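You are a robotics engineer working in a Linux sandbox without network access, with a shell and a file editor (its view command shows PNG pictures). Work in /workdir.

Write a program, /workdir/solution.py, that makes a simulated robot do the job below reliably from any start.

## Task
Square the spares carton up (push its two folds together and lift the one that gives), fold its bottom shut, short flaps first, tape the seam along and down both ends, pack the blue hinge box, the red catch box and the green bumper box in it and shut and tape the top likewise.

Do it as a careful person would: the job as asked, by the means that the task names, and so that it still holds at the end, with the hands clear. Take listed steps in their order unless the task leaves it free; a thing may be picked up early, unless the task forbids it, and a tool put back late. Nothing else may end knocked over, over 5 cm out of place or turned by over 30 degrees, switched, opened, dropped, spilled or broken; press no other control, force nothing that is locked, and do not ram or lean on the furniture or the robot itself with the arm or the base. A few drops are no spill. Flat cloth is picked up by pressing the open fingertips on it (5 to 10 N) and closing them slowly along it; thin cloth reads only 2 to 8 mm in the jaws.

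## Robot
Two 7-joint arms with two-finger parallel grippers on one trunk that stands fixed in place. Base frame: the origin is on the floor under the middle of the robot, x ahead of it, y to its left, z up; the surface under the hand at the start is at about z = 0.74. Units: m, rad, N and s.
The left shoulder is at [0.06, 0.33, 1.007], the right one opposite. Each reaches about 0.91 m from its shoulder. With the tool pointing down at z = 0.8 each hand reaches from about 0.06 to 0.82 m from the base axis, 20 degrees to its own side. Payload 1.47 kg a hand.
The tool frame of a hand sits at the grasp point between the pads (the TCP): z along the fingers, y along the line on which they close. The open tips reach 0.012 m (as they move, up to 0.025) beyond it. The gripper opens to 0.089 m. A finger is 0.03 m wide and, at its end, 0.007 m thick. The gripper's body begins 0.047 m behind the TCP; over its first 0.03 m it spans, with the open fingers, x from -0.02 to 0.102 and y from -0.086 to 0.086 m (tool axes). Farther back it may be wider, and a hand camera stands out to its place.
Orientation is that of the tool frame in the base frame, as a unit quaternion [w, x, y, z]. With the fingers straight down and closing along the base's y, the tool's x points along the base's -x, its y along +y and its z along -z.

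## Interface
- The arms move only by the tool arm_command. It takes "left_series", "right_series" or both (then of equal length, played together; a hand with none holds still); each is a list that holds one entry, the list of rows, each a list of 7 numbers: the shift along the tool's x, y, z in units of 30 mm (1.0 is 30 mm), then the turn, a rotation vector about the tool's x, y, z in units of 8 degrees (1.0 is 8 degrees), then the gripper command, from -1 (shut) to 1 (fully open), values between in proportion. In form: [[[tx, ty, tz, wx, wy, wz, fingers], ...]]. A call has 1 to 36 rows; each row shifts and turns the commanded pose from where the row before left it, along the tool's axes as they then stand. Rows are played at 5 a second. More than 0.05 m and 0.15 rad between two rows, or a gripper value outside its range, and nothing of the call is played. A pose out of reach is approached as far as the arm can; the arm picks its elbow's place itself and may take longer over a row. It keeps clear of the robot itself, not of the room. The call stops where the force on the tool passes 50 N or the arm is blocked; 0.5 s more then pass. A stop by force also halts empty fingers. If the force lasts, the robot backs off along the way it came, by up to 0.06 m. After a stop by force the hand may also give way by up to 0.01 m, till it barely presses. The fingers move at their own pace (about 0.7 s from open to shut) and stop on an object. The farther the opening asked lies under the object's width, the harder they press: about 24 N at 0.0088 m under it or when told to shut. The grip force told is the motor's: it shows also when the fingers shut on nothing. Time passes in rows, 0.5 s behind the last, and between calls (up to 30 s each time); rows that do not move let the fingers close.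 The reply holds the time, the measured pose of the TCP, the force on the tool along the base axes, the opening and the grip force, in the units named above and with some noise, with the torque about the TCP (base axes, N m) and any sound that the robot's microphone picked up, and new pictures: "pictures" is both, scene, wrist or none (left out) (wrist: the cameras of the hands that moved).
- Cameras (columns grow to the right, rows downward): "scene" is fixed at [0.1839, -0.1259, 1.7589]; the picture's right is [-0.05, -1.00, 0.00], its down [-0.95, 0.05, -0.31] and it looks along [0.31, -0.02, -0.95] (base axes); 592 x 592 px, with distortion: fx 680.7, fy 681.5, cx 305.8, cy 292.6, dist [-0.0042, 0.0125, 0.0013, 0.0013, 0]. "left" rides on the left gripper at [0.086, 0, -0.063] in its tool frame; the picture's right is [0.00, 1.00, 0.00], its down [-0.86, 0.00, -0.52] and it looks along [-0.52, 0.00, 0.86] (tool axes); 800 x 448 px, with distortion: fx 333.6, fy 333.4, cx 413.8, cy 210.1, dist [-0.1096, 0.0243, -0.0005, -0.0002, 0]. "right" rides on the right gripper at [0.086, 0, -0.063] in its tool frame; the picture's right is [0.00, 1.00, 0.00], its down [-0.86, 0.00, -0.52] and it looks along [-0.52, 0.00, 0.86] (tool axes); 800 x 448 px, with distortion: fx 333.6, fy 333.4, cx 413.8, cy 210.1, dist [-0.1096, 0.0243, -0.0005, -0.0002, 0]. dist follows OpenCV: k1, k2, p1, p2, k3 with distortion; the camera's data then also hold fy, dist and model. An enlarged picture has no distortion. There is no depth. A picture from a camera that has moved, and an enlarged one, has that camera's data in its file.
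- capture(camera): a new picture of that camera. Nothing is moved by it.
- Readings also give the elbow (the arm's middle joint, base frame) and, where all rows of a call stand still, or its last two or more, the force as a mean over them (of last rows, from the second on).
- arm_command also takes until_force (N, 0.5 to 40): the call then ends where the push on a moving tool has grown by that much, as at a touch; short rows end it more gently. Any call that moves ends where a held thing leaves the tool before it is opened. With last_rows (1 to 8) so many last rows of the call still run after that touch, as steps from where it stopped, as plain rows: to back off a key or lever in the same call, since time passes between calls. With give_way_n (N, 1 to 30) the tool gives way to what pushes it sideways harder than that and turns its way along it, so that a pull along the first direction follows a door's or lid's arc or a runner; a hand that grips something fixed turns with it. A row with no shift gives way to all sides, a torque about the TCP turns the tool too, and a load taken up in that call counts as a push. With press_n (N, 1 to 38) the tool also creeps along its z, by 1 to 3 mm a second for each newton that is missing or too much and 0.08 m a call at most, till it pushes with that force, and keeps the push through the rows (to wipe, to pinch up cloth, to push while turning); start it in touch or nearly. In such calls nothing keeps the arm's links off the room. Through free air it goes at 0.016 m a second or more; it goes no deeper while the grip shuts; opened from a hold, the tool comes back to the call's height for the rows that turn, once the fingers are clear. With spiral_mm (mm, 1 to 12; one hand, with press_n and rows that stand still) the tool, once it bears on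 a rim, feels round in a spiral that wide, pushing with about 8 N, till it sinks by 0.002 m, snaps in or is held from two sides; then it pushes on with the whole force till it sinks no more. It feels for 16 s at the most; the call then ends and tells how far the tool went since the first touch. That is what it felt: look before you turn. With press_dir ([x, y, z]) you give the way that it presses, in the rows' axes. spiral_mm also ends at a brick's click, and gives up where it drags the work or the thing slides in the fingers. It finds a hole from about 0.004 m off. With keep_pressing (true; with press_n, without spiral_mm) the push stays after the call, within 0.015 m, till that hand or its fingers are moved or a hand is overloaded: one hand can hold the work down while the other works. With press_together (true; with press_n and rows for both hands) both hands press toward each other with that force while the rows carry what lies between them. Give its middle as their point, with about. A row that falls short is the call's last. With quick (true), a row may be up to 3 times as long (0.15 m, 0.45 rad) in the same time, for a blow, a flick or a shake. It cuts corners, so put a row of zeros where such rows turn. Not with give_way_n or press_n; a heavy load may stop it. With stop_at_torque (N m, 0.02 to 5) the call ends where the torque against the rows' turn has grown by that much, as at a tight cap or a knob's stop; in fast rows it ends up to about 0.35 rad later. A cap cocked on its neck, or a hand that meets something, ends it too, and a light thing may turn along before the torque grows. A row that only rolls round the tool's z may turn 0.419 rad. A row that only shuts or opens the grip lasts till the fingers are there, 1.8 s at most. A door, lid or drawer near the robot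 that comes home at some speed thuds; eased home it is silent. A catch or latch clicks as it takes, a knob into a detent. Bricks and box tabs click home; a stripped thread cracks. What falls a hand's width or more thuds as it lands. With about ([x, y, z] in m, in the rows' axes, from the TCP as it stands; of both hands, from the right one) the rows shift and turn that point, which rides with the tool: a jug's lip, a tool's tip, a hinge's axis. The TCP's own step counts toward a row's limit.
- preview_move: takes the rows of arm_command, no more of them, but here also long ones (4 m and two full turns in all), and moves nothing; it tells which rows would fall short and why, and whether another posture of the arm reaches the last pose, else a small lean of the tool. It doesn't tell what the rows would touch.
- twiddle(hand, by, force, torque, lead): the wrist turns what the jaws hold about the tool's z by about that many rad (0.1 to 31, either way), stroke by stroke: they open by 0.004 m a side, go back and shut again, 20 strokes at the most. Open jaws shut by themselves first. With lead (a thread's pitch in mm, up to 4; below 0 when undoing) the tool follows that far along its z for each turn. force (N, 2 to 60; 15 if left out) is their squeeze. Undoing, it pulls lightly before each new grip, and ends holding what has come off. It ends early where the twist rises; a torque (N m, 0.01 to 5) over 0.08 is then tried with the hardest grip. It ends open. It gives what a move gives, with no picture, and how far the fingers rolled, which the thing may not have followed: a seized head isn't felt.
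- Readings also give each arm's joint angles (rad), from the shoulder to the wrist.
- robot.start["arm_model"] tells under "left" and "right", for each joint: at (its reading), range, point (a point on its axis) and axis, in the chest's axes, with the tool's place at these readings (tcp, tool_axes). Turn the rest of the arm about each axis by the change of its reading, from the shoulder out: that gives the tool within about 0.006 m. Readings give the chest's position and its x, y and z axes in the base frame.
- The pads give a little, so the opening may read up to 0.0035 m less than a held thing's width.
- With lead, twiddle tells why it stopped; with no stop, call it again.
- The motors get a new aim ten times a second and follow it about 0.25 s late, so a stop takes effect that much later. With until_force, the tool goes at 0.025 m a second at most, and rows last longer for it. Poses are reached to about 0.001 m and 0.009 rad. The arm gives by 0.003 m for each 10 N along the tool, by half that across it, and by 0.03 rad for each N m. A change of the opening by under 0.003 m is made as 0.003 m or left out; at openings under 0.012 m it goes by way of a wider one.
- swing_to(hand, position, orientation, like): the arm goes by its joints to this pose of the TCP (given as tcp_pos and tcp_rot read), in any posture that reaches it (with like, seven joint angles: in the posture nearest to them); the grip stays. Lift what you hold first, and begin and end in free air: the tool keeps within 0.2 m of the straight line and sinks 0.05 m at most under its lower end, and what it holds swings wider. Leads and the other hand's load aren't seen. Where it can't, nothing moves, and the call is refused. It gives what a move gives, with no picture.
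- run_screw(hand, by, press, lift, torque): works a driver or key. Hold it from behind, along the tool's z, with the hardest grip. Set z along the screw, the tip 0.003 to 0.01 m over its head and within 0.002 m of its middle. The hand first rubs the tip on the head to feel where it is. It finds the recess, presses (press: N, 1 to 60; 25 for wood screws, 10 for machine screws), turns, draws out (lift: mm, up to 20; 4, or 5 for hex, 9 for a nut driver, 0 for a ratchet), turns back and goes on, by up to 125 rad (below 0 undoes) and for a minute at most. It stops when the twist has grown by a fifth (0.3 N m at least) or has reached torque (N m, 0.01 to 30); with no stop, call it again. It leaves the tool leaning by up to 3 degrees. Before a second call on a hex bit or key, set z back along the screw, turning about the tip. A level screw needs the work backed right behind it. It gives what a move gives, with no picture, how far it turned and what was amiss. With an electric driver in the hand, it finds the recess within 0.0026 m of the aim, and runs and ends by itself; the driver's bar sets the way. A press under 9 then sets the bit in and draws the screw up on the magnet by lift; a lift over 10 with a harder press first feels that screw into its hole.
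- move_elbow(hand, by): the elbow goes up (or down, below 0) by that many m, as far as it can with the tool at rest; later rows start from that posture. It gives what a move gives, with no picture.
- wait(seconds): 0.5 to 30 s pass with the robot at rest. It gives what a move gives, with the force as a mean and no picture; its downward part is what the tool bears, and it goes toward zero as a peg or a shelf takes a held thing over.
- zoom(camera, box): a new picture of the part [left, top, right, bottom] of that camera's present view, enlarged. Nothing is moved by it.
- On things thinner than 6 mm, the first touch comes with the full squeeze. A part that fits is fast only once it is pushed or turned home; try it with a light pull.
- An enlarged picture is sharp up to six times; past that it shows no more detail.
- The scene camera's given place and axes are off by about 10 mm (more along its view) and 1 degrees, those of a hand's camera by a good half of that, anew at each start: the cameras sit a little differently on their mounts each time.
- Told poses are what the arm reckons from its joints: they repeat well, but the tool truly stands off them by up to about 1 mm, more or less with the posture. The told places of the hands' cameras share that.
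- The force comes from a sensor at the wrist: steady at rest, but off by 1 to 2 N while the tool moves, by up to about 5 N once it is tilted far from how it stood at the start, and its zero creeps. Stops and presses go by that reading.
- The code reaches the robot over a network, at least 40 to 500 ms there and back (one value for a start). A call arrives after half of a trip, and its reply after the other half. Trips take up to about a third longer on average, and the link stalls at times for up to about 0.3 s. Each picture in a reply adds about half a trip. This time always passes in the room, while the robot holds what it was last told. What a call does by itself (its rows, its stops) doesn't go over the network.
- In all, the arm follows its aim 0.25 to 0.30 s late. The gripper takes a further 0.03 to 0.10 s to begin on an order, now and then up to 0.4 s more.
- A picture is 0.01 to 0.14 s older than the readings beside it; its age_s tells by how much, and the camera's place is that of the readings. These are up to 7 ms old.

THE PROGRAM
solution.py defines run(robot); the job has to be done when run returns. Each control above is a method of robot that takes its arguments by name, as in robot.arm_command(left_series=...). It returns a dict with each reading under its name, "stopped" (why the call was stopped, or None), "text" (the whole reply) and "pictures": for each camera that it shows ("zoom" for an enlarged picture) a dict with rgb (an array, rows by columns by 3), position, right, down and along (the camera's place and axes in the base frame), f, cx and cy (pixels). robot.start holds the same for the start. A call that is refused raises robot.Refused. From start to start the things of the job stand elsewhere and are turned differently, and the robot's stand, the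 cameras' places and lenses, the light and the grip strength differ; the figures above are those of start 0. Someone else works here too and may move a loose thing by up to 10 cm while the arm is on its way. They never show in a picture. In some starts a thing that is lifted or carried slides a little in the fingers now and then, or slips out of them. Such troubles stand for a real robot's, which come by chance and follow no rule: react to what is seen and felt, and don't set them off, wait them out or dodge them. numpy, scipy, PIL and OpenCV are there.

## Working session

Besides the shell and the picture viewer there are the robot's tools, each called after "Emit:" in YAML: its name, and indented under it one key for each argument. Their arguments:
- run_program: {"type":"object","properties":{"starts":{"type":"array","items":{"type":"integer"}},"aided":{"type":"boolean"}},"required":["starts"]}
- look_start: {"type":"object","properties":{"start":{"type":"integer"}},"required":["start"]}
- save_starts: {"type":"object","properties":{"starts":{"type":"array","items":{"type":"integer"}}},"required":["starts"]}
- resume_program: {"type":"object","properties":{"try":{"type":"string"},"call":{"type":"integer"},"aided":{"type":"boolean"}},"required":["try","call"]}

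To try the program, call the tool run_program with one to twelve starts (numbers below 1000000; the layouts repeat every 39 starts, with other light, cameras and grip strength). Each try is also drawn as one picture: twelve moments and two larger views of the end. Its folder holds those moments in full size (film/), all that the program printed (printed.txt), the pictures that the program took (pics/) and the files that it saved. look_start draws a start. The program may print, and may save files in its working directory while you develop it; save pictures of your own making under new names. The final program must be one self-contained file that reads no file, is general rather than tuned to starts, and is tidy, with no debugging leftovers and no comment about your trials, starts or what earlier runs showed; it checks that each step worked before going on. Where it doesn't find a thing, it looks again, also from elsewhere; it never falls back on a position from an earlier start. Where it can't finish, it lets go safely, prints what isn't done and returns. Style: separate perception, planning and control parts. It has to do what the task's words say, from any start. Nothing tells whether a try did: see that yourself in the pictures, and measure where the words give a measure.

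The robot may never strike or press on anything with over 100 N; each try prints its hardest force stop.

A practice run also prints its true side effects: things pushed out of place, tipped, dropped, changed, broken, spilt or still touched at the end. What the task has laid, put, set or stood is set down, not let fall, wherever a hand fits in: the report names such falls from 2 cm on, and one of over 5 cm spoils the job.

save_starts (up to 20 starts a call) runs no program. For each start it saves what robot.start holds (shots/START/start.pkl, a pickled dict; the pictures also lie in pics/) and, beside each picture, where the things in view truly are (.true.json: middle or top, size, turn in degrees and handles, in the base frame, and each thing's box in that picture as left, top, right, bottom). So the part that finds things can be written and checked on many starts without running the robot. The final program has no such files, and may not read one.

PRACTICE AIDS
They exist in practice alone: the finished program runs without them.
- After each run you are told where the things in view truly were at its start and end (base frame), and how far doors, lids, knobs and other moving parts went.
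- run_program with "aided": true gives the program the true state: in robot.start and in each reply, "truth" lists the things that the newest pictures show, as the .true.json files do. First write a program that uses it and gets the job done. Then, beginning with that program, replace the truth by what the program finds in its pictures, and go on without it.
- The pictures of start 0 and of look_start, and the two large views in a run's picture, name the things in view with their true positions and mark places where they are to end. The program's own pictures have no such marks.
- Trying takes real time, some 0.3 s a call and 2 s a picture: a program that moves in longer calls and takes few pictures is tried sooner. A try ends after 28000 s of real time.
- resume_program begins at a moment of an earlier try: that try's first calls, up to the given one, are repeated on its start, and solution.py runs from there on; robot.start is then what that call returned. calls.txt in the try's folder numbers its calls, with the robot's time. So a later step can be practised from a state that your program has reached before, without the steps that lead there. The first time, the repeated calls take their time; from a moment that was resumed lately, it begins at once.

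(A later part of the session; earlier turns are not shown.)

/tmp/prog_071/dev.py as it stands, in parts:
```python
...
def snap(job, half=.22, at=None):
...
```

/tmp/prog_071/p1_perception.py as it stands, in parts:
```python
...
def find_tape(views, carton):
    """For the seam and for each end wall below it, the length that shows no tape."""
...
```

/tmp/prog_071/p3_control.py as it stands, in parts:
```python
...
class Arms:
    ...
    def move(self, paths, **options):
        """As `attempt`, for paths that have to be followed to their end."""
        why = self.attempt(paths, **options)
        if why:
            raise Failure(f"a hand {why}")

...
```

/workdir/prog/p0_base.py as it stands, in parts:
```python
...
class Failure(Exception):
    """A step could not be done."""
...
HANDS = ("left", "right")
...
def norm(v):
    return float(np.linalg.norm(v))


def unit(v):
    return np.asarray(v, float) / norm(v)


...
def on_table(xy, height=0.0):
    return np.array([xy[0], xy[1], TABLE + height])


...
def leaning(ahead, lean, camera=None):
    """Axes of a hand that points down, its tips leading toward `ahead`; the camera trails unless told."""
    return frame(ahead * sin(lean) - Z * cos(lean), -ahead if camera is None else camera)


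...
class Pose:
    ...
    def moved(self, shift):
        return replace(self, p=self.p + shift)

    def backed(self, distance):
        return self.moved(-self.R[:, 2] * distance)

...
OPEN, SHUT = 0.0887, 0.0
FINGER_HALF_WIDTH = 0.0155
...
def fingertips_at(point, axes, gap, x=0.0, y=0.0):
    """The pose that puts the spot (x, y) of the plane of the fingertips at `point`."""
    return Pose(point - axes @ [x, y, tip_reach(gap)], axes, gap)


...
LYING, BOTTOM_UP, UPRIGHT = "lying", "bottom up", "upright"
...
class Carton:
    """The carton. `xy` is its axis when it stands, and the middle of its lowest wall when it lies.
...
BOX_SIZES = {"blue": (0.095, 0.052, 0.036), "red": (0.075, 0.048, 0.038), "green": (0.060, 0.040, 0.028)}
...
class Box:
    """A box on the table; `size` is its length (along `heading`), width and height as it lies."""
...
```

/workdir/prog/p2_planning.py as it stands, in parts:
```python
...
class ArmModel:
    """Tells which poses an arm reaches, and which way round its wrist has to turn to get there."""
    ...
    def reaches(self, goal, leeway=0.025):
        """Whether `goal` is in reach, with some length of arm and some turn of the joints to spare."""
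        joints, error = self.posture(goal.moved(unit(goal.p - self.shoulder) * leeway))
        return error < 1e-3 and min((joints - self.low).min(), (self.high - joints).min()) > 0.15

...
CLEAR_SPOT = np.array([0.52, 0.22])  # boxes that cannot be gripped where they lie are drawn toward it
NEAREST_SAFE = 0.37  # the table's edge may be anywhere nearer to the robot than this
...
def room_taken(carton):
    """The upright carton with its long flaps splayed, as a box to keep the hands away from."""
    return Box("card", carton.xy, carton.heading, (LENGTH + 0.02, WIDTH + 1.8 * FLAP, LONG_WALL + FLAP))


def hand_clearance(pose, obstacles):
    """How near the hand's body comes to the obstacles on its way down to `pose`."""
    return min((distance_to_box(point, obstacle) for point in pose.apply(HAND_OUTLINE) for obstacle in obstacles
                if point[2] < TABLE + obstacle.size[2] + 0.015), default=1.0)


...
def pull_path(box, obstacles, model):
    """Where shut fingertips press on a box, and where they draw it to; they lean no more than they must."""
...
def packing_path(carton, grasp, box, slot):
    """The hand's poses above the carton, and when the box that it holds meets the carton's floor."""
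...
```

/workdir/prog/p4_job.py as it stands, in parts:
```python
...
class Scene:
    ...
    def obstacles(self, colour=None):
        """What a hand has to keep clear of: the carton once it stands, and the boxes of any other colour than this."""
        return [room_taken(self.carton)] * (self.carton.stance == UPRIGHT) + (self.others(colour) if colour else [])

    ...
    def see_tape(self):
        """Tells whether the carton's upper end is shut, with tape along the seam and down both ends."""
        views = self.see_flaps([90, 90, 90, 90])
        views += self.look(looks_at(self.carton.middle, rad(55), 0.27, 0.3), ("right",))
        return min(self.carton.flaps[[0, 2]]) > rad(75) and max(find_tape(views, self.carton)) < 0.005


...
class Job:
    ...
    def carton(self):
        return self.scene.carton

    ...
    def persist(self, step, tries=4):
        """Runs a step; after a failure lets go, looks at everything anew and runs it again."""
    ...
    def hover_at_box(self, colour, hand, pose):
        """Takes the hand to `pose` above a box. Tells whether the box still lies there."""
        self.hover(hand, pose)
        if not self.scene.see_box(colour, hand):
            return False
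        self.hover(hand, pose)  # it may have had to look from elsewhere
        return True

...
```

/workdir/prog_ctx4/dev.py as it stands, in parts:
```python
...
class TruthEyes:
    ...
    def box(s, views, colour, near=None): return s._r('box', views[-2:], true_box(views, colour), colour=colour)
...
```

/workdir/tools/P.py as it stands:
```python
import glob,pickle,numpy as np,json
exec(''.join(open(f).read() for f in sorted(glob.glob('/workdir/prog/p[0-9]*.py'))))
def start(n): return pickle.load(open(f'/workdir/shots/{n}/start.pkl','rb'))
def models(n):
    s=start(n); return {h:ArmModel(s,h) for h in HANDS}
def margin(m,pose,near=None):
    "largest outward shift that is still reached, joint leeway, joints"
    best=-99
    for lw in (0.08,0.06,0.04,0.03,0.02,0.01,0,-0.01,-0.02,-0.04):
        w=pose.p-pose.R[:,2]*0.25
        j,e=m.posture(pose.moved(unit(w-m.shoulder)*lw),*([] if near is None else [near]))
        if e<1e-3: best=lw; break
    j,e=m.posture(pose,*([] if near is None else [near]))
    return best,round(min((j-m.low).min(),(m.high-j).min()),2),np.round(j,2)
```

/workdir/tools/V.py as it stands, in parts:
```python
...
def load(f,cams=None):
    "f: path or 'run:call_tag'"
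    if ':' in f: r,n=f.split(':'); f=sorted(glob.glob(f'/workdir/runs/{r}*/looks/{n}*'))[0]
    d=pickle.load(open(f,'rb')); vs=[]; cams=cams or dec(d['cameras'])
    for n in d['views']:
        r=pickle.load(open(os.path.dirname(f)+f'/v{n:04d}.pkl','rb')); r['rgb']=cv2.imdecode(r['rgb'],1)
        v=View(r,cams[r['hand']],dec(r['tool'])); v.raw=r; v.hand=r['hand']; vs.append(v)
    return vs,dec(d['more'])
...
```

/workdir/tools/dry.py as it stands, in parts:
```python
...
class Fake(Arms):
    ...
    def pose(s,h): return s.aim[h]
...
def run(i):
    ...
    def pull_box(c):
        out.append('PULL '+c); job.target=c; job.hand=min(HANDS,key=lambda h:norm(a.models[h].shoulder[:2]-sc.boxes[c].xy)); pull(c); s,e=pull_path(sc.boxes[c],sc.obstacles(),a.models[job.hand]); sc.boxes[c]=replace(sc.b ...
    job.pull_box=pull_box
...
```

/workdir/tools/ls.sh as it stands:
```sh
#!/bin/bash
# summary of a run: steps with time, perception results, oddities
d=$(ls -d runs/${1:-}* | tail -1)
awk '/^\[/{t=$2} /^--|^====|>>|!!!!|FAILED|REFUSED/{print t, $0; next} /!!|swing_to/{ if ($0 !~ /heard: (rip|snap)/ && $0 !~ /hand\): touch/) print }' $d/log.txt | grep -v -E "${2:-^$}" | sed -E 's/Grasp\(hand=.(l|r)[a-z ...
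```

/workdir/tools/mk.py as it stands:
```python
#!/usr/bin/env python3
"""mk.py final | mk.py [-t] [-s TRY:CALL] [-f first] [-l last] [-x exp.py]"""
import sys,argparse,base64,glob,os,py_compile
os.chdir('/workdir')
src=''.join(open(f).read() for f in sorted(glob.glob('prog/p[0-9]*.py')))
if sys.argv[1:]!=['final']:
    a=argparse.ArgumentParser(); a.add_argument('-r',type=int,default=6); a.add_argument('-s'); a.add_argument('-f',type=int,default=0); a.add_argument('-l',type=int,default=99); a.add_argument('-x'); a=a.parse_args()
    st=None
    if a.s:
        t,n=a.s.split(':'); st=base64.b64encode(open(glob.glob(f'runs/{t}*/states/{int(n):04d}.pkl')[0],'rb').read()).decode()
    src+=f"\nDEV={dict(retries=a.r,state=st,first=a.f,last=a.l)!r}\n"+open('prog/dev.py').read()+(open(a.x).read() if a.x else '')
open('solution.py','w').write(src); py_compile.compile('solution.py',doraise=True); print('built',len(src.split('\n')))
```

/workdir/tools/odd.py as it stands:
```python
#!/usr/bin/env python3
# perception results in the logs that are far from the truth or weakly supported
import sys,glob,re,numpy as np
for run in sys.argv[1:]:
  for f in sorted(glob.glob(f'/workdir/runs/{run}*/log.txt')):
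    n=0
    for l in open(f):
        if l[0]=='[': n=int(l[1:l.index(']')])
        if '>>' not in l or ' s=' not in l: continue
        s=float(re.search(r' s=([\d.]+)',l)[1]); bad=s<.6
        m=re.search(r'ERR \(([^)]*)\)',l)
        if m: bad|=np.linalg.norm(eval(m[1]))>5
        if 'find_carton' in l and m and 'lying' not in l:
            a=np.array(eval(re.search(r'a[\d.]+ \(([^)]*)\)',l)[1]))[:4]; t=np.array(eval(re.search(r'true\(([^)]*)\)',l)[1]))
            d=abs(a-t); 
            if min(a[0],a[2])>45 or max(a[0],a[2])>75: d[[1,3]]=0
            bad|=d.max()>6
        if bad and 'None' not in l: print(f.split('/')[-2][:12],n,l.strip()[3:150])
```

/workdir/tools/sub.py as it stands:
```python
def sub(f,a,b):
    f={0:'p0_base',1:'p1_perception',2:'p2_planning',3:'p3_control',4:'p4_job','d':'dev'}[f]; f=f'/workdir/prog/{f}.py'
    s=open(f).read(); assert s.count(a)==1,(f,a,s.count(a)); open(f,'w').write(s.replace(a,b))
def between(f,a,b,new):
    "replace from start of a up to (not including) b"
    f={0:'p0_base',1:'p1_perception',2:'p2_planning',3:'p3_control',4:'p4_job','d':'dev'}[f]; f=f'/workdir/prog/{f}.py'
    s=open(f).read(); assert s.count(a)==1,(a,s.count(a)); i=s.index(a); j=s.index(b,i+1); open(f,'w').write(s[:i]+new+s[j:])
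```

```bash
cd /workdir; cat > /tmp/t.py <<'EOF'
exec(open('/workdir/tools/V.py').read())
st=pickle.load(open('/workdir/shots/0/start.pkl','rb')); M={h:ArmModel(st,h) for h in HANDS}
c=Carton(UPRIGHT,np.array([.4545,-.1884]),rad(-128.4)); O=[room_taken(c)]
for xy in [(.549,-.071),(.58,-.10),(.60,-.16),(.42,-.05),(.37,-.1),(.58,-.25)]:
  b=Box('red',np.array(xy),.2,BOX_SIZES['red']); back=unit(on_table(b.xy)-on_table(c.xy))
  for h in HANDS:
    for s in (1,-1):
        o=''
        for lean in range(10,61,10):
            p=fingertips_at(on_table(b.xy,.038),leaning(-back,rad(lean),-s*back),SHUT,x=-s*FINGER_HALF_WIDTH)
            o+=f" {hand_clearance(p,O)*1000:3.0f}{'R' if M[h].reaches(p) else '-'}{'R' if M[h].reaches(p.moved(back*.1)) else '-'}"
        print(xy,h[0],s,o)
EOF
time python3 /tmp/t.py
```

```text
(0.549, -0.071) l 1    0RR   0RR  64RR  76RR  87RR  97R-
(0.549, -0.071) l -1    0RR  10RR  32RR  54RR  72RR  85R-
(0.549, -0.071) r 1    0RR   0R-  64R-  76--  87--  97--
(0.549, -0.071) r -1    0RR  10R-  32R-  54--  72--  85--
(0.58, -0.1) l 1    0R-   0R-  38--  50--  60--  70--
(0.58, -0.1) l -1    0R-   0R-  20--  41--  59--  70--
(0.58, -0.1) r 1    0R-   0R-  38R-  50--  60--  70--
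(0.58, -0.1) r -1    0RR   0R-  20R-  41--  59--  70--
(0.6, -0.16) l 1    0--   0--  17--  27--  35--  42--
(0.6, -0.16) l -1    0--   0--   0--   0--   9--  22--
(0.6, -0.16) r 1    0R-   0R-  17R-  27--  35--  42--
(0.6, -0.16) r -1    0RR   0R-   0R-   0--   9--  22--
(0.42, -0.05) l 1    0RR   0RR   0RR   8RR  17RR  27RR
(0.42, -0.05) l -1    0RR   0RR   0RR   0RR   4RR  15RR
(0.42, -0.05) r 1    0RR   0RR   0RR   8RR  17RR  27RR
(0.42, -0.05) r -1    0RR   0RR   0RR   0RR   4RR  15RR
(0.37, -0.1) l 1    0RR   0RR   0RR  12RR  23RR  33RR
(0.37, -0.1) l -1    0RR   0RR   0RR   0RR  15RR  27RR
(0.37, -0.1) r 1    0RR   0RR   0RR  12RR  23RR  33RR
(0.37, -0.1) r -1    0RR   0RR   0RR   0RR  15RR  27RR
(0.58, -0.25) l 1    0--   0--   9--  22--  33--  42--
(0.58, -0.25) l -1    0--   0--   0--   9--  27--  39--
(0.58, -0.25) r 1    0RR   0RR   9R-  22R-  33--  42--
(0.58, -0.25) r -1    0RR   0RR   0R-   9R-  27--  39--
real	0m41.841s
user	0m41.767s
sys	0m0.124s
```

```bash
cd /workdir; cat > /tmp/e.py <<'EOF'
exec(open('/workdir/tools/sub.py').read())
between(2,'def pull_path(box, obstacles, model):','def packing_path(','''def pull_path(box, obstacles, models):
    """A hand, where its shut fingertips press on the box, and where they draw it to; they lean no more than they must."""
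    def toward(xy):
        return unit(on_table(xy) - on_table(box.xy))
    away = [-toward(obstacle.xy) for obstacle in obstacles]
    hands = sorted(HANDS, key=lambda hand: norm(models[hand].shoulder[:2] - box.xy))
    for distance, way, hand in itertools.product((0.15, 0.07), [toward(CLEAR_SPOT)] + away, hands):
        for back, lean in itertools.product([toward(models[hand].shoulder)] + away, range(10, 61, 10)):
            start = fingertips_at(on_table(box.xy, box.size[2]) - back * 0.004, leaning(-back, rad(lean), -back), SHUT,
                                  x=-FINGER_HALF_WIDTH)
            path = [start.moved(way * gone) for gone in np.linspace(0, distance, 4)]
            if (box.xy[0] + way[0] * distance > NEAREST_SAFE and all(hand_clearance(pose, obstacles) > 0.003 for pose in path)
                    and models[hand].reaches(path[0]) and models[hand].reaches(path[-1])):
                return hand, path[0], path[-1]
    raise Failure(f"the {box.colour} box lies out of reach")


''')
between(4,'''        hand = min(HANDS, key=lambda hand: norm(arms.models[hand].shoulder''','            arms.move({hand: [start.moved(Z * 0.03)','''        hand, start, end = pull_path(scene.boxes[colour], scene.obstacles(), arms.models)
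        expected = scene.boxes[colour].xy
        if self.hover_at_box(colour, hand, start.moved(Z * 0.06).backed(0.05)):
            start, end = (pose.moved(np.r_[scene.boxes[colour].xy - expected, 0]) for pose in (start, end))
''')
EOF
python3 /tmp/e.py; python3 - <<'EOF'
s=open('/workdir/tools/dry.py').read()
a=s.index("out.append('PULL '+c)"); b=s.index('\n',a)
s=s[:a]+"out.append('PULL '+c); job.target=c; job.hand,s,e=pull_path(sc.boxes[c],sc.obstacles(),a.models); pull(c); sc.boxes[c]=replace(sc.boxes[c],xy=sc.boxes[c].xy+(e.p-s.p)[:2])"+s[b:]
open('/workdir/tools/dry.py','w').write(s)
EOF
cat > exp/e41.py <<'EOF'

def experiment(job):
    job.persist(job.pack)
    snap(job)
EOF
python3 tools/mk.py -s 074_start125:287 -x exp/e41.py -r 2
```

```text
built 2231
```

Emit:
resume_program:
  try: "074_start125"
  call: 287
  aided: true

```text
start 125: the program ran to its end; ended at 792 s after 84 calls; force stops 0; side effects: none; picture: runs/075_start125/film.png
truly, at the start (base frame, m): spares carton middle [0.643, -0.171, 0.742], turned -94.0 degrees; blue hinge box middle [0.463, 0.015, 0.758], turned -164.0 degrees; spares carton inside top [0.598, -0.169, 0.813], turned -94.0 degrees; red catch box middle [0.714, 0.213, 0.759], turned -61.0 degrees; green bumper box middle [0.654, 0.016, 0.754], turned -41.0 degrees; spares carton back bottom flap middle [0.548, -0.306, 0.751], turned to 0.0 degrees (shut 90.0, open 0.0); spares carton right bottom flap middle [0.55, -0.336, 0.744], turned to -0.0 degrees (shut 90.0, open 0.0); spares carton front bottom flap middle [0.557, -0.166, 0.742], turned to 0.0 degrees (shut 90.0, open 0.0); spares carton left bottom flap middle [0.562, -0.136, 0.748], turned to 0.0 degrees (shut 90.0, open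 0.0); spares carton back wall middle [0.634, -0.311, 0.751], turned to 178.0 degrees (shut 90.0, open 0.0); spares carton left wall middle [0.645, -0.141, 0.748], turned to 2.0 degrees (shut 90.0, open 0.0)
truly, at the end (base frame, m): spares carton middle [0.511, -0.231, 0.792], turned -129.0 degrees; blue hinge box middle [0.452, -0.191, 0.762], turned -39.0 degrees; spares carton inside top [0.455, -0.186, 0.748], turned -129.0 degrees; red catch box middle [0.493, -0.133, 0.766], turned 142.0 degrees; green bumper box middle [0.407, -0.244, 0.761], turned -38.0 degrees; spares carton right top flap middle [0.39, -0.268, 0.875], turned to -0.0 degrees (shut 90.0, open 0.0); spares carton left top flap middle [0.517, -0.109, 0.875], turned to 0.1 degrees (shut 90.0, open 0.0); spares carton front top flap middle [0.533, -0.248, 0.866], turned to -50.6 degrees (shut 90.0, open 0.0); spares carton back top flap middle [0.374, -0.129, 0.866], turned to -50.6 degrees (shut 90.0, open 0.0); spares carton back wall middle [0.395, -0.146, 0.792], turned to 92.6 degrees (shut 90.0, open 0.0); spares carton right wall middle [0.39, -0.268, 0.792], turned to 87.4 degrees (shut 90.0, open 0.0); spares carton left wall middle [0.517, -0.109, 0.792], turned to 87.4 degrees (shut 90.0, open 0.0); spares carton front bottom flap middle [0.483, -0.209, 0.742], turned to 90.2 degrees (shut 90.0, open 0.0); spares carton back bottom flap middle [0.423, -0.169, 0.742], turned to 90.0 degrees (shut 90.0, open 0.0); spares carton right bottom flap middle [0.411, -0.239, 0.746], turned to 89.8 degrees (shut 90.0, open 0.0); spares carton left bottom flap middle [0.496, -0.138, 0.746], turned to 89.8 degrees (shut 90.0, open 0.0)
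truly, parts that move: spares carton back bottom flap turns from 90 (shut) to 0 (open) degrees: 0 at the start, 0 to 90 on the way, 90 at the end; spares carton right bottom flap turns from 90 (shut) to 0 (open) degrees: -0 at the start, -0 to 89.9 on the way, 89.8 at the end; spares carton front bottom flap turns from 90 (shut) to 0 (open) degrees: 0 at the start, 0 to 90.2 on the way, 90.2 at the end; spares carton left bottom flap turns from 90 (shut) to 0 (open) degrees: 0 at the start, 0 to 89.9 on the way, 89.8 at the end; spares carton back wall turns from 90 (shut) to 0 (open) degrees: 178 at the start, 92.6 to 178 on the way, 92.6 at the end; spares carton left wall turns from 90 (shut) to 0 (open) degrees: 2 at the start, 2 to 87.4 on the way, 87.4 at the end; spares carton left top flap turns from 90 (shut) to 0 (open) degrees: 0 at the start, 0 to 0.1 on the way, 0.1 at the end; spares carton right top flap turns from 90 (shut) to 0 (open) degrees: -0 at the start, -0 to -0 on the way, -0 at the end
finished @371
```

```bash
cd /workdir; tools/ls.sh 075 'bring_carton|shows_inside' | cut -c1-170 | head -70; tail -4 runs/075*/log.txt
```

```text
 -- pack @287
 -- park_boxes @287
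 -- pull_box red @287
629s   >> find_box_again[1] red (0.5472,-0.0723) h10.7 s=0.91 ERR (-1.8,-1.3) h0.7 0.0s
640s   >> find_box_again[1] red (0.5470,-0.0717) h10.3 s=0.01 ERR (13.0,-147.7) h0.3 0.0s
640s   >> find_box[1] red (0.5322,0.0740) h189.8 s=0.87 ERR (-1.8,-2.0) h-0.2 1.6s
640s -- pack_box red @298
640s -- pick_box red l t3.14 l0.15 @298
647s   >> find_box_again[1] red (0.5336,0.0756) h9.1 s=0.86 ERR (-0.4,-0.4) h-0.9 0.0s
651s   >> find_box_again[1] red (0.5329,0.0763) h10.2 s=0.69 ERR (-1.1,0.3) h0.2 0.0s
678s   >> find_carton[1] upright (0.4538,-0.1909) h-128.4 a92.6 (-51,3,-52,3,88,105,109,95) s=0.74 ERR (1.6,1.9) h0.3 a0.1 true(-51,-0,-51,0) 1.0s
678s -- park_boxes @316
678s -- pack_box green @316
678s -- pick_box green l t0.0 l0.15 @316
684s   >> find_box_again[1] green (0.6454,0.3085) h10.8 s=0.83 ERR (1.4,-1.5) h0.8 0.0s
688s   >> find_box_again[1] green (0.6457,0.3076) h10.3 s=0.62 ERR (1.7,-2.4) h0.3 0.0s
714s   >> find_carton[1] upright (0.4538,-0.1911) h-128.6 a92.3 (-45,1,-51,3,88,105,110,96) s=0.75 ERR (1.7,2.1) h0.0 a-0.2 true(-51,-0,-51,0) 1.0s
714s -- park_boxes @333
714s -- pull_box blue @333
720s   >> find_box_again[1] blue (0.4993,0.0966) h150.6 ON SIDE s=0.09 ERR (10.3,-48.4) h13.6 0.0s
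720s   >> find_box[1] blue (0.4890,0.1425) h150.5 ON SIDE s=0.61 ERR (-0.0,-2.5) h13.5 0.3s
720s -- pull_box blue @337
724s   >> find_box_again[1] blue (0.4872,0.1439) h151.5 ON SIDE s=0.77 ERR (-1.8,-1.1) h14.5 0.0s
735s   >> find_box_again[1] blue (0.4856,0.1463) h150.8 ON SIDE s=0.06 ERR (-31.4,-59.7) h84.8 0.0s
735s   >> find_box[1] blue (0.5175,0.2037) h64.9 s=0.81 ERR (0.5,-2.3) h-1.1 0.6s
735s -- spread_boxes @347
755s -- pack_box blue @354
755s -- pick_box blue l t0.0 l0.15 @354
761s   >> find_box_again[1] blue (0.5185,0.2057) h65.8 s=0.85 ERR (1.5,-0.3) h-0.2 0.0s
765s   >> find_box_again[1] blue (0.5190,0.2058) h66.0 s=0.78 ERR (2.0,-0.2) h0.0 0.0s
790s   >> find_carton[1] upright (0.4539,-0.1911) h-128.5 a92.5 (-47,3,-52,3,88,104,110,95) s=0.74 ERR (1.6,2.1) h0.1 a0.0 true(-51,-0,-51,0) 0.8s
  >> shows_inside[1] True 0.0s
   snap ritf=-0 letf=0 frtf=-51 batf=-51 baw=93 riw=87 lew=87 frbf=90 babf=90 ribf=90 lebf=90 blu(0.001,-0.002,0.022)y90t180 red(-0.070,-0.006,0.026)y91t0 gre(0.071,-0.004,0.021)y91t0
FINISHED
end @371 cpu 14
```

```bash
cd /workdir; cat > /tmp/e.py <<'EOF'
exec(open('/workdir/tools/sub.py').read())
between(4,'''        return min(self.carton.flaps[[0, 2]]) > rad(75) and max(find_tape''','''

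# ====''','''        taped = min(self.carton.flaps[[0, 2]]) > rad(75) and max(find_tape(views, self.carton)) < 0.005
        if taped:  # the angles of shut flaps hardly show
            self.carton = replace(self.carton, flaps=np.r_[np.full(4, pi / 2), self.carton.flaps[4:]])
        return taped
''')
EOF
python3 /tmp/e.py
python3 tools/mk.py -r 6
```

```text
built 2230
```

Emit:
run_program:
  starts: [126,127,128,129,130,131,132,133]
  aided: true

```text
start 126: the program ran to its end; ended at 986 s after 441 calls; force stops 0; side effects: none; picture: runs/076_start126/film.png
truly, at the start (base frame, m): spares carton middle [0.493, -0.142, 0.742], turned -103.0 degrees; blue hinge box middle [0.655, -0.009, 0.758], turned 171.0 degrees; spares carton inside top [0.449, -0.133, 0.813], turned -103.0 degrees; red catch box middle [0.554, 0.225, 0.759], turned 161.0 degrees; green bumper box middle [0.719, -0.149, 0.754], turned -158.0 degrees; spares carton back bottom flap middle [0.378, -0.26, 0.751], turned to 0.0 degrees (shut 90.0, open 0.0); spares carton back wall middle [0.462, -0.279, 0.751], turned to 178.0 degrees (shut 90.0, open 0.0); spares carton left bottom flap middle [0.419, -0.095, 0.748], turned to 0.0 degrees (shut 90.0, open 0.0); spares carton left wall middle [0.5, -0.113, 0.748], turned to 2.0 degrees (shut 90.0, open 0.0); spares carton front bottom flap middle [0.409, -0.123, 0.742], turned to 0.0 degrees (shut 90.0, open 0.0); spares carton back top flap middle [0.546, -0.298, 0.751], turned to 0.0 degrees (shut 90.0, open 0.0); spares carton left top flap middle [0.58, -0.131, 0.748], turned to 0.0 degrees (shut 90.0, open 0.0); spares carton front top flap middle [0.577, -0.161, 0.742], turned to 0.0 degrees (shut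 90.0, open 0.0); red tape gun middle [0.519, -0.529, 0.769], turned 12.0 degrees
truly, at the end (base frame, m): spares carton middle [0.512, -0.234, 0.792], turned -127.0 degrees; spares carton right top flap middle [0.414, -0.244, 0.839], turned to 90.0 degrees (shut 90.0, open 0.0); spares carton right wall middle [0.392, -0.273, 0.792], turned to 89.0 degrees (shut 90.0, open 0.0); spares carton front top flap middle [0.484, -0.213, 0.843], turned to 90.3 degrees (shut 90.0, open 0.0); spares carton back top flap middle [0.425, -0.171, 0.843], turned to 90.3 degrees (shut 90.0, open 0.0); red tape gun middle [0.519, -0.532, 0.769], turned 11.0 degrees; spares carton left top flap middle [0.495, -0.139, 0.839], turned to 90.0 degrees (shut 90.0, open 0.0); spares carton back wall middle [0.397, -0.149, 0.792], turned to 91.0 degrees (shut 90.0, open 0.0); spares carton left wall middle [0.516, -0.111, 0.792], turned to 89.0 degrees (shut 90.0, open 0.0)
truly, parts that move: spares carton back bottom flap turns from 90 (shut) to 0 (open) degrees: 0 at the start, 0 to 90.4 on the way, 90 at the end; spares carton back wall turns from 90 (shut) to 0 (open) degrees: 178 at the start, 45 to 178 on the way, 91 at the end; spares carton left bottom flap turns from 90 (shut) to 0 (open) degrees: 0 at the start, 0 to 144.2 on the way, 89.7 at the end; spares carton left wall turns from 90 (shut) to 0 (open) degrees: 2 at the start, 2 to 135 on the way, 89 at the end; spares carton front bottom flap turns from 90 (shut) to 0 (open) degrees: 0 at the start, 0 to 90.3 on the way, 90 at the end; spares carton back top flap turns from 90 (shut) to 0 (open) degrees: 0 at the start, -88.1 to 90.3 on the way, 90.3 at the end; spares carton left top flap turns from 90 (shut) to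 0 (open) degrees: 0 at the start, 0 to 140.8 on the way, 90 at the end; spares carton front top flap turns from 90 (shut) to 0 (open) degrees: 0 at the start, -87.8 to 90.3 on the way, 90.3 at the end
retry @428 the tape does not run along the seam and down both ends | seal
finished @441

start 127: the program ran to its end; ended at 986 s after 388 calls; force stops 0; side effects: none; picture: runs/076_start127/film.png
truly, at the start (base frame, m): spares carton middle [0.612, -0.172, 0.742], turned -102.0 degrees; blue hinge box middle [0.642, 0.021, 0.758], turned 95.0 degrees; spares carton inside top [0.568, -0.163, 0.813], turned -102.0 degrees; red catch box middle [0.722, 0.211, 0.759], turned -50.0 degrees; green bumper box middle [0.748, 0.106, 0.754], turned -43.0 degrees; spares carton back bottom flap middle [0.499, -0.291, 0.751], turned to 0.0 degrees (shut 90.0, open 0.0); spares carton front bottom flap middle [0.527, -0.154, 0.742], turned to 0.0 degrees (shut 90.0, open 0.0); spares carton left bottom flap middle [0.537, -0.125, 0.748], turned to 0.0 degrees (shut 90.0, open 0.0); spares carton back wall middle [0.583, -0.309, 0.751], turned to 178.0 degrees (shut 90.0, open 0.0); spares carton left wall middle [0.618, -0.142, 0.748], turned to 2.0 degrees (shut 90.0, open 0.0); spares carton back top flap middle [0.668, -0.326, 0.751], turned to 0.0 degrees (shut 90.0, open 0.0); spares carton front top flap middle [0.696, -0.189, 0.742], turned to 0.0 degrees (shut 90.0, open 0.0); spares carton left top flap middle [0.699, -0.159, 0.748], turned to 0.0 degrees (shut 90.0, open 0.0)
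truly, at the end (base frame, m): spares carton middle [0.512, -0.231, 0.792], turned -128.0 degrees; spares carton right top flap middle [0.413, -0.24, 0.839], turned to 90.0 degrees (shut 90.0, open 0.0); spares carton right wall middle [0.392, -0.269, 0.792], turned to 89.0 degrees (shut 90.0, open 0.0); spares carton front top flap middle [0.483, -0.209, 0.843], turned to 90.2 degrees (shut 90.0, open 0.0); spares carton back top flap middle [0.425, -0.167, 0.843], turned to 90.3 degrees (shut 90.0, open 0.0); spares carton left top flap middle [0.495, -0.136, 0.839], turned to 90.0 degrees (shut 90.0, open 0.0); spares carton back wall middle [0.397, -0.145, 0.792], turned to 91.0 degrees (shut 90.0, open 0.0); red tape gun middle [0.609, -0.58, 0.769], turned 29.0 degrees; spares carton left wall middle [0.516, -0.107, 0.792], turned to 89.0 degrees (shut 90.0, open 0.0)
truly, parts that move: spares carton back bottom flap turns from 90 (shut) to 0 (open) degrees: 0 at the start, 0 to 90.4 on the way, 90 at the end; spares carton front bottom flap turns from 90 (shut) to 0 (open) degrees: 0 at the start, 0 to 90.3 on the way, 90 at the end; spares carton left bottom flap turns from 90 (shut) to 0 (open) degrees: 0 at the start, 0 to 144.3 on the way, 89.7 at the end; spares carton back wall turns from 90 (shut) to 0 (open) degrees: 178 at the start, 46.2 to 178 on the way, 91 at the end; spares carton left wall turns from 90 (shut) to 0 (open) degrees: 2 at the start, 2 to 133.8 on the way, 89 at the end; spares carton back top flap turns from 90 (shut) to 0 (open) degrees: 0 at the start, -88.9 to 90.3 on the way, 90.3 at the end; spares carton front top flap turns from 90 (shut) to 0 (open) degrees: 0 at the start, -85.3 to 90.3 on the way, 90.2 at the end; spares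 carton left top flap turns from 90 (shut) to 0 (open) degrees: 0 at the start, 0 to 140.9 on the way, 90 at the end
finished @388

start 128: the program ran to its end; ended at 971 s after 423 calls; force stops 0; side effects: none; picture: runs/076_start128/film.png
truly, at the start (base frame, m): spares carton middle [0.593, -0.067, 0.742], turned -88.0 degrees; blue hinge box middle [0.654, 0.103, 0.758], turned -27.0 degrees; spares carton inside top [0.549, -0.069, 0.813], turned -88.0 degrees; red catch box middle [0.796, 0.136, 0.759], turned 10.0 degrees; green bumper box middle [0.719, 0.22, 0.754], turned -153.0 degrees; spares carton back bottom flap middle [0.512, -0.21, 0.751], turned to 0.0 degrees (shut 90.0, open 0.0); spares carton front bottom flap middle [0.507, -0.07, 0.742], turned to 0.0 degrees (shut 90.0, open 0.0); spares carton left bottom flap middle [0.51, -0.04, 0.748], turned to 0.0 degrees (shut 90.0, open 0.0); spares carton back wall middle [0.598, -0.207, 0.751], turned to 178.0 degrees (shut 90.0, open 0.0); spares carton left wall middle [0.592, -0.037, 0.748], turned to 2.0 degrees (shut 90.0, open 0.0); spares carton back top flap middle [0.685, -0.204, 0.751], turned to 0.0 degrees (shut 90.0, open 0.0); spares carton left top flap middle [0.675, -0.034, 0.748], turned to 0.0 degrees (shut 90.0, open 0.0); spares carton front top flap middle [0.68, -0.064, 0.742], turned to 0.0 degrees (shut 90.0, open 0.0)
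truly, at the end (base frame, m): spares carton middle [0.513, -0.237, 0.792], turned -128.0 degrees; spares carton right top flap middle [0.415, -0.246, 0.839], turned to 90.0 degrees (shut 90.0, open 0.0); spares carton right wall middle [0.393, -0.274, 0.792], turned to 89.0 degrees (shut 90.0, open 0.0); spares carton front top flap middle [0.485, -0.215, 0.843], turned to 90.2 degrees (shut 90.0, open 0.0); spares carton back top flap middle [0.426, -0.173, 0.843], turned to 90.3 degrees (shut 90.0, open 0.0); red tape gun middle [0.58, -0.484, 0.769], turned 21.0 degrees; spares carton left top flap middle [0.496, -0.142, 0.839], turned to 90.0 degrees (shut 90.0, open 0.0); spares carton back wall middle [0.398, -0.151, 0.792], turned to 91.0 degrees (shut 90.0, open 0.0); spares carton left wall middle [0.518, -0.113, 0.792], turned to 89.0 degrees (shut 90.0, open 0.0)
truly, parts that move: spares carton back bottom flap turns from 90 (shut) to 0 (open) degrees: 0 at the start, 0 to 90.4 on the way, 90 at the end; spares carton front bottom flap turns from 90 (shut) to 0 (open) degrees: 0 at the start, 0 to 90.4 on the way, 90 at the end; spares carton left bottom flap turns from 90 (shut) to 0 (open) degrees: 0 at the start, 0 to 152.8 on the way, 89.7 at the end; spares carton back wall turns from 90 (shut) to 0 (open) degrees: 178 at the start, 45 to 178 on the way, 91 at the end; spares carton left wall turns from 90 (shut) to 0 (open) degrees: 2 at the start, 2 to 135 on the way, 89 at the end; spares carton back top flap turns from 90 (shut) to 0 (open) degrees: 0 at the start, -89.1 to 90.3 on the way, 90.3 at the end; spares carton left top flap turns from 90 (shut) to 0 (open) degrees: 0 at the start, 0 to 140.9 on the way, 90 at the end; spares carton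 front top flap turns from 90 (shut) to 0 (open) degrees: 0 at the start, -88.7 to 90.3 on the way, 90.2 at the end
finished @423

start 129: the program ran to its end; ended at 878 s after 408 calls; force stops 0; side effects: none; picture: runs/076_start129/film.png
truly, at the start (base frame, m): spares carton middle [0.638, -0.049, 0.742], turned -82.0 degrees; blue hinge box middle [0.47, 0.202, 0.758], turned -88.0 degrees; spares carton inside top [0.594, -0.055, 0.813], turned -82.0 degrees; red catch box middle [0.684, 0.197, 0.759], turned -43.0 degrees; green bumper box middle [0.56, 0.114, 0.754], turned 95.0 degrees; spares carton front bottom flap middle [0.553, -0.061, 0.742], turned to 0.0 degrees (shut 90.0, open 0.0); spares carton left bottom flap middle [0.552, -0.031, 0.748], turned to 0.0 degrees (shut 90.0, open 0.0); spares carton back bottom flap middle [0.573, -0.2, 0.751], turned to 0.0 degrees (shut 90.0, open 0.0); spares carton left wall middle [0.634, -0.019, 0.748], turned to 2.0 degrees (shut 90.0, open 0.0); spares carton back wall middle [0.658, -0.187, 0.751], turned to 178.0 degrees (shut 90.0, open 0.0); spares carton left top flap middle [0.715, -0.007, 0.748], turned to 0.0 degrees (shut 90.0, open 0.0); spares carton front top flap middle [0.723, -0.036, 0.742], turned to 0.0 degrees (shut 90.0, open 0.0); spares carton back top flap middle [0.744, -0.174, 0.751], turned to 0.0 degrees (shut 90.0, open 0.0)
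truly, at the end (base frame, m): spares carton middle [0.512, -0.238, 0.792], turned -128.0 degrees; spares carton right top flap middle [0.413, -0.247, 0.839], turned to 90.0 degrees (shut 90.0, open 0.0); spares carton right wall middle [0.392, -0.276, 0.792], turned to 89.0 degrees (shut 90.0, open 0.0); spares carton front top flap middle [0.484, -0.216, 0.843], turned to 90.3 degrees (shut 90.0, open 0.0); spares carton back top flap middle [0.425, -0.174, 0.843], turned to 90.3 degrees (shut 90.0, open 0.0); spares carton left top flap middle [0.495, -0.143, 0.839], turned to 90.0 degrees (shut 90.0, open 0.0); spares carton back wall middle [0.397, -0.152, 0.792], turned to 91.0 degrees (shut 90.0, open 0.0); red tape gun middle [0.653, -0.54, 0.769], turned 35.0 degrees; spares carton left wall middle [0.516, -0.114, 0.792], turned to 89.0 degrees (shut 90.0, open 0.0)
truly, parts that move: spares carton front bottom flap turns from 90 (shut) to 0 (open) degrees: 0 at the start, 0 to 90.3 on the way, 90 at the end; spares carton left bottom flap turns from 90 (shut) to 0 (open) degrees: 0 at the start, 0 to 158.7 on the way, 89.7 at the end; spares carton back bottom flap turns from 90 (shut) to 0 (open) degrees: 0 at the start, 0 to 90.4 on the way, 90 at the end; spares carton left wall turns from 90 (shut) to 0 (open) degrees: 2 at the start, 2 to 135 on the way, 89 at the end; spares carton back wall turns from 90 (shut) to 0 (open) degrees: 178 at the start, 45 to 178 on the way, 91 at the end; spares carton left top flap turns from 90 (shut) to 0 (open) degrees: 0 at the start, 0 to 140.9 on the way, 90 at the end; spares carton front top flap turns from 90 (shut) to 0 (open) degrees: 0 at the start, -87.5 to 90.3 on the way, 90.3 at the end; spares carton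 back top flap turns from 90 (shut) to 0 (open) degrees: 0 at the start, -88.5 to 90.3 on the way, 90.3 at the end
finished @408

start 130: the program ran to its end; ended at 926 s after 427 calls; force stops 0; side effects: none; picture: runs/076_start130/film.png
truly, at the start (base frame, m): spares carton middle [0.668, -0.146, 0.742], turned -113.0 degrees; blue hinge box middle [0.665, 0.044, 0.758], turned -25.0 degrees; spares carton inside top [0.627, -0.129, 0.813], turned -113.0 degrees; red catch box middle [0.606, 0.169, 0.759], turned -28.0 degrees; green bumper box middle [0.793, 0.053, 0.754], turned -27.0 degrees; spares carton back bottom flap middle [0.535, -0.242, 0.751], turned to 0.0 degrees (shut 90.0, open 0.0); spares carton right bottom flap middle [0.527, -0.271, 0.744], turned to -0.0 degrees (shut 90.0, open 0.0); spares carton front bottom flap middle [0.589, -0.112, 0.742], turned to 0.0 degrees (shut 90.0, open 0.0); spares carton left bottom flap middle [0.604, -0.086, 0.748], turned to 0.0 degrees (shut 90.0, open 0.0); spares carton back wall middle [0.614, -0.275, 0.751], turned to 178.0 degrees (shut 90.0, open 0.0); spares carton left wall middle [0.68, -0.118, 0.748], turned to 2.0 degrees (shut 90.0, open 0.0); spares carton back top flap middle [0.694, -0.308, 0.751], turned to 0.0 degrees (shut 90.0, open 0.0); spares carton front top flap middle [0.748, -0.179, 0.742], turned to 0.0 degrees (shut 90.0, open 0.0)
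truly, at the end (base frame, m): spares carton middle [0.512, -0.236, 0.792], turned -128.0 degrees; spares carton right top flap middle [0.414, -0.245, 0.839], turned to 90.0 degrees (shut 90.0, open 0.0); spares carton right wall middle [0.392, -0.273, 0.792], turned to 89.0 degrees (shut 90.0, open 0.0); spares carton front top flap middle [0.484, -0.214, 0.843], turned to 90.3 degrees (shut 90.0, open 0.0); spares carton back top flap middle [0.425, -0.171, 0.843], turned to 90.3 degrees (shut 90.0, open 0.0); spares carton left top flap middle [0.495, -0.141, 0.839], turned to 90.0 degrees (shut 90.0, open 0.0); spares carton back wall middle [0.397, -0.15, 0.792], turned to 91.0 degrees (shut 90.0, open 0.0); spares carton left wall middle [0.517, -0.112, 0.792], turned to 89.0 degrees (shut 90.0, open 0.0)
truly, parts that move: spares carton back bottom flap turns from 90 (shut) to 0 (open) degrees: 0 at the start, 0 to 90.3 on the way, 90 at the end; spares carton right bottom flap turns from 90 (shut) to 0 (open) degrees: -0 at the start, -0 to 146.2 on the way, 89.7 at the end; spares carton front bottom flap turns from 90 (shut) to 0 (open) degrees: 0 at the start, 0 to 90.3 on the way, 90 at the end; spares carton left bottom flap turns from 90 (shut) to 0 (open) degrees: 0 at the start, 0 to 148.5 on the way, 89.7 at the end; spares carton back wall turns from 90 (shut) to 0 (open) degrees: 178 at the start, 45.7 to 178 on the way, 91 at the end; spares carton left wall turns from 90 (shut) to 0 (open) degrees: 2 at the start, 2 to 134.3 on the way, 89 at the end; spares carton back top flap turns from 90 (shut) to 0 (open) degrees: 0 at the start, -88.1 to 90.3 on the way, 90.3 at the end; spares carton front top flap turns from 90 (shut) to 0 (open) degrees: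 0 at the start, -88.8 to 90.3 on the way, 90.3 at the end
finished @427

start 131: the program ran to its end; ended at 931 s after 420 calls; force stops 0; side effects: none; picture: runs/076_start131/film.png
truly, at the start (base frame, m): blue hinge box middle [0.53, 0.201, 0.758], turned 134.0 degrees; spares carton inside top [0.602, -0.095, 0.813], turned -156.0 degrees; red catch box middle [0.607, 0.047, 0.759], turned -87.0 degrees; green bumper box middle [0.777, -0.013, 0.754], turned -101.0 degrees; spares carton back top flap middle [0.526, -0.271, 0.751], turned to 0.0 degrees (shut 90.0, open 0.0); spares carton back wall middle [0.492, -0.192, 0.751], turned to 178.0 degrees (shut 90.0, open 0.0); spares carton front top flap middle [0.655, -0.215, 0.742], turned to 0.0 degrees (shut 90.0, open 0.0); spares carton left top flap middle [0.681, -0.2, 0.748], turned to 0.0 degrees (shut 90.0, open 0.0); spares carton left wall middle [0.648, -0.124, 0.748], turned to 2.0 degrees (shut 90.0, open 0.0); spares carton back bottom flap middle [0.458, -0.113, 0.751], turned to 0.0 degrees (shut 90.0, open 0.0); spares carton right bottom flap middle [0.431, -0.128, 0.744], turned to -0.0 degrees (shut 90.0, open 0.0); spares carton front bottom flap middle [0.586, -0.057, 0.742], turned to 0.0 degrees (shut 90.0, open 0.0); spares carton left bottom flap middle [0.615, -0.048, 0.748], turned to 0.0 degrees (shut 90.0, open 0.0); red tape gun middle [0.587, -0.558, 0.769], turned 12.0 degrees; leaflet middle [0.949, -0.282, 0.873], turned -89.0 degrees
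truly, at the end (base frame, m): spares carton middle [0.517, -0.236, 0.792], turned -127.0 degrees; spares carton right top flap middle [0.418, -0.246, 0.839], turned to 90.0 degrees (shut 90.0, open 0.0); spares carton right wall middle [0.397, -0.275, 0.792], turned to 89.0 degrees (shut 90.0, open 0.0); spares carton front top flap middle [0.488, -0.215, 0.843], turned to 90.2 degrees (shut 90.0, open 0.0); spares carton back top flap middle [0.429, -0.173, 0.843], turned to 90.3 degrees (shut 90.0, open 0.0); spares carton left top flap middle [0.499, -0.141, 0.839], turned to 90.0 degrees (shut 90.0, open 0.0); spares carton back wall middle [0.401, -0.151, 0.792], turned to 91.0 degrees (shut 90.0, open 0.0); red tape gun middle [0.588, -0.559, 0.769], turned 11.0 degrees; spares carton left wall middle [0.52, -0.112, 0.792], turned to 89.0 degrees (shut 90.0, open 0.0)
truly, parts that move: spares carton back top flap turns from 90 (shut) to 0 (open) degrees: 0 at the start, -87.4 to 90.3 on the way, 90.3 at the end; spares carton back wall turns from 90 (shut) to 0 (open) degrees: 178 at the start, 45 to 178 on the way, 91 at the end; spares carton front top flap turns from 90 (shut) to 0 (open) degrees: 0 at the start, -87.9 to 90.3 on the way, 90.2 at the end; spares carton left top flap turns from 90 (shut) to 0 (open) degrees: 0 at the start, 0 to 140.9 on the way, 90 at the end; spares carton left wall turns from 90 (shut) to 0 (open) degrees: 2 at the start, 2 to 135 on the way, 89 at the end; spares carton back bottom flap turns from 90 (shut) to 0 (open) degrees: 0 at the start, 0 to 90.3 on the way, 90 at the end; spares carton right bottom flap turns from 90 (shut) to 0 (open) degrees: -0 at the start, -0 to 148.1 on the way, 89.7 at the end; spares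 carton front bottom flap turns from 90 (shut) to 0 (open) degrees: 0 at the start, -0.1 to 90.3 on the way, 90 at the end
finished @420

start 132: the program ran to its end; ended at 957 s after 406 calls; force stops 0; side effects: none; picture: runs/076_start132/film.png
truly, at the start (base frame, m): spares carton middle [0.598, -0.128, 0.742], turned -89.0 degrees; blue hinge box middle [0.485, 0.123, 0.758], turned 172.0 degrees; spares carton inside top [0.553, -0.129, 0.813], turned -89.0 degrees; red catch box middle [0.688, 0.209, 0.759], turned -3.0 degrees; green bumper box middle [0.736, 0.077, 0.754], turned -48.0 degrees; spares carton back bottom flap middle [0.515, -0.27, 0.751], turned to 0.0 degrees (shut 90.0, open 0.0); spares carton front bottom flap middle [0.512, -0.13, 0.742], turned to 0.0 degrees (shut 90.0, open 0.0); spares carton left bottom flap middle [0.515, -0.1, 0.748], turned to 0.0 degrees (shut 90.0, open 0.0); spares carton back wall middle [0.601, -0.268, 0.751], turned to 178.0 degrees (shut 90.0, open 0.0); spares carton left wall middle [0.597, -0.098, 0.748], turned to 2.0 degrees (shut 90.0, open 0.0); spares carton back top flap middle [0.687, -0.266, 0.751], turned to 0.0 degrees (shut 90.0, open 0.0); spares carton front top flap middle [0.684, -0.126, 0.742], turned to 0.0 degrees (shut 90.0, open 0.0); spares carton left top flap middle [0.68, -0.096, 0.748], turned to 0.0 degrees (shut 90.0, open 0.0)
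truly, at the end (base frame, m): spares carton middle [0.513, -0.234, 0.792], turned -128.0 degrees; spares carton right top flap middle [0.415, -0.243, 0.839], turned to 90.0 degrees (shut 90.0, open 0.0); spares carton right wall middle [0.393, -0.272, 0.792], turned to 89.0 degrees (shut 90.0, open 0.0); spares carton front top flap middle [0.485, -0.213, 0.843], turned to 90.3 degrees (shut 90.0, open 0.0); spares carton back top flap middle [0.426, -0.17, 0.843], turned to 90.3 degrees (shut 90.0, open 0.0); spares carton left top flap middle [0.497, -0.139, 0.839], turned to 90.0 degrees (shut 90.0, open 0.0); spares carton back wall middle [0.398, -0.148, 0.792], turned to 91.0 degrees (shut 90.0, open 0.0); spares carton left wall middle [0.518, -0.111, 0.792], turned to 89.0 degrees (shut 90.0, open 0.0)
truly, parts that move: spares carton back bottom flap turns from 90 (shut) to 0 (open) degrees: 0 at the start, 0 to 90.3 on the way, 90 at the end; spares carton front bottom flap turns from 90 (shut) to 0 (open) degrees: 0 at the start, 0 to 90.3 on the way, 90 at the end; spares carton left bottom flap turns from 90 (shut) to 0 (open) degrees: 0 at the start, 0 to 155.8 on the way, 89.7 at the end; spares carton back wall turns from 90 (shut) to 0 (open) degrees: 178 at the start, 45.7 to 178 on the way, 91 at the end; spares carton left wall turns from 90 (shut) to 0 (open) degrees: 2 at the start, 2 to 134.3 on the way, 89 at the end; spares carton back top flap turns from 90 (shut) to 0 (open) degrees: 0 at the start, -89.2 to 90.3 on the way, 90.3 at the end; spares carton front top flap turns from 90 (shut) to 0 (open) degrees: 0 at the start, -87.3 to 90.3 on the way, 90.3 at the end; spares carton left top flap turns from 90 (shut) to 0 (open) degrees: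 0 at the start, 0 to 140.9 on the way, 90 at the end
finished @406

start 133: the program ran to its end; ended at 972 s after 426 calls; force stops 0; side effects: none; picture: runs/076_start133/film.png
truly, at the start (base frame, m): spares carton middle [0.592, -0.169, 0.742], turned -142.0 degrees; blue hinge box middle [0.597, 0.082, 0.758], turned -69.0 degrees; spares carton inside top [0.564, -0.134, 0.813], turned -142.0 degrees; red catch box middle [0.681, 0.328, 0.759], turned -179.0 degrees; green bumper box middle [0.766, 0.166, 0.754], turned 120.0 degrees; spares carton back bottom flap middle [0.428, -0.186, 0.751], turned to 0.0 degrees (shut 90.0, open 0.0); spares carton right bottom flap middle [0.407, -0.208, 0.744], turned to -0.0 degrees (shut 90.0, open 0.0); spares carton back wall middle [0.481, -0.255, 0.751], turned to 178.0 degrees (shut 90.0, open 0.0); spares carton right wall middle [0.457, -0.273, 0.744], turned to 2.0 degrees (shut 90.0, open 0.0); spares carton front bottom flap middle [0.539, -0.101, 0.742], turned to 0.0 degrees (shut 90.0, open 0.0); spares carton left bottom flap middle [0.565, -0.085, 0.748], turned to 0.0 degrees (shut 90.0, open 0.0); spares carton back top flap middle [0.534, -0.323, 0.751], turned to 0.0 degrees (shut 90.0, open 0.0); spares carton left wall middle [0.616, -0.15, 0.748], turned to 2.0 degrees (shut 90.0, open 0.0); spares carton right top flap middle [0.508, -0.338, 0.744], turned to -0.0 degrees (shut 90.0, open 0.0); spares carton front top flap middle [0.645, -0.237, 0.742], turned to 0.0 degrees (shut 90.0, open 0.0); spares carton left top flap middle [0.666, -0.216, 0.748], turned to 0.0 degrees (shut 90.0, open 0.0)
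truly, at the end (base frame, m): spares carton middle [0.513, -0.236, 0.792], turned -128.0 degrees; spares carton right top flap middle [0.415, -0.245, 0.839], turned to 90.0 degrees (shut 90.0, open 0.0); spares carton right wall middle [0.394, -0.274, 0.792], turned to 89.0 degrees (shut 90.0, open 0.0); spares carton front top flap middle [0.485, -0.214, 0.843], turned to 90.3 degrees (shut 90.0, open 0.0); spares carton back top flap middle [0.426, -0.172, 0.843], turned to 90.3 degrees (shut 90.0, open 0.0); spares carton left top flap middle [0.496, -0.141, 0.839], turned to 90.0 degrees (shut 90.0, open 0.0); spares carton back wall middle [0.398, -0.15, 0.792], turned to 91.0 degrees (shut 90.0, open 0.0); spares carton left wall middle [0.518, -0.112, 0.792], turned to 89.0 degrees (shut 90.0, open 0.0); red tape gun middle [0.697, -0.507, 0.769], turned 18.0 degrees
truly, parts that move: spares carton back bottom flap turns from 90 (shut) to 0 (open) degrees: 0 at the start, 0 to 90.4 on the way, 90 at the end; spares carton right bottom flap turns from 90 (shut) to 0 (open) degrees: -0 at the start, -0 to 151 on the way, 89.7 at the end; spares carton back wall turns from 90 (shut) to 0 (open) degrees: 178 at the start, 45 to 178 on the way, 91 at the end; spares carton right wall turns from 90 (shut) to 0 (open) degrees: 2 at the start, 2 to 135 on the way, 89 at the end; spares carton front bottom flap turns from 90 (shut) to 0 (open) degrees: 0 at the start, -0.1 to 90.3 on the way, 90 at the end; spares carton left bottom flap turns from 90 (shut) to 0 (open) degrees: 0 at the start, 0 to 142.7 on the way, 89.7 at the end; spares carton back top flap turns from 90 (shut) to 0 (open) degrees: 0 at the start, -87.5 to 90.3 on the way, 90.3 at the end; spares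 carton left wall turns from 90 (shut) to 0 (open) degrees: 2 at the start, 2 to 135 on the way, 89 at the end
finished @426
```

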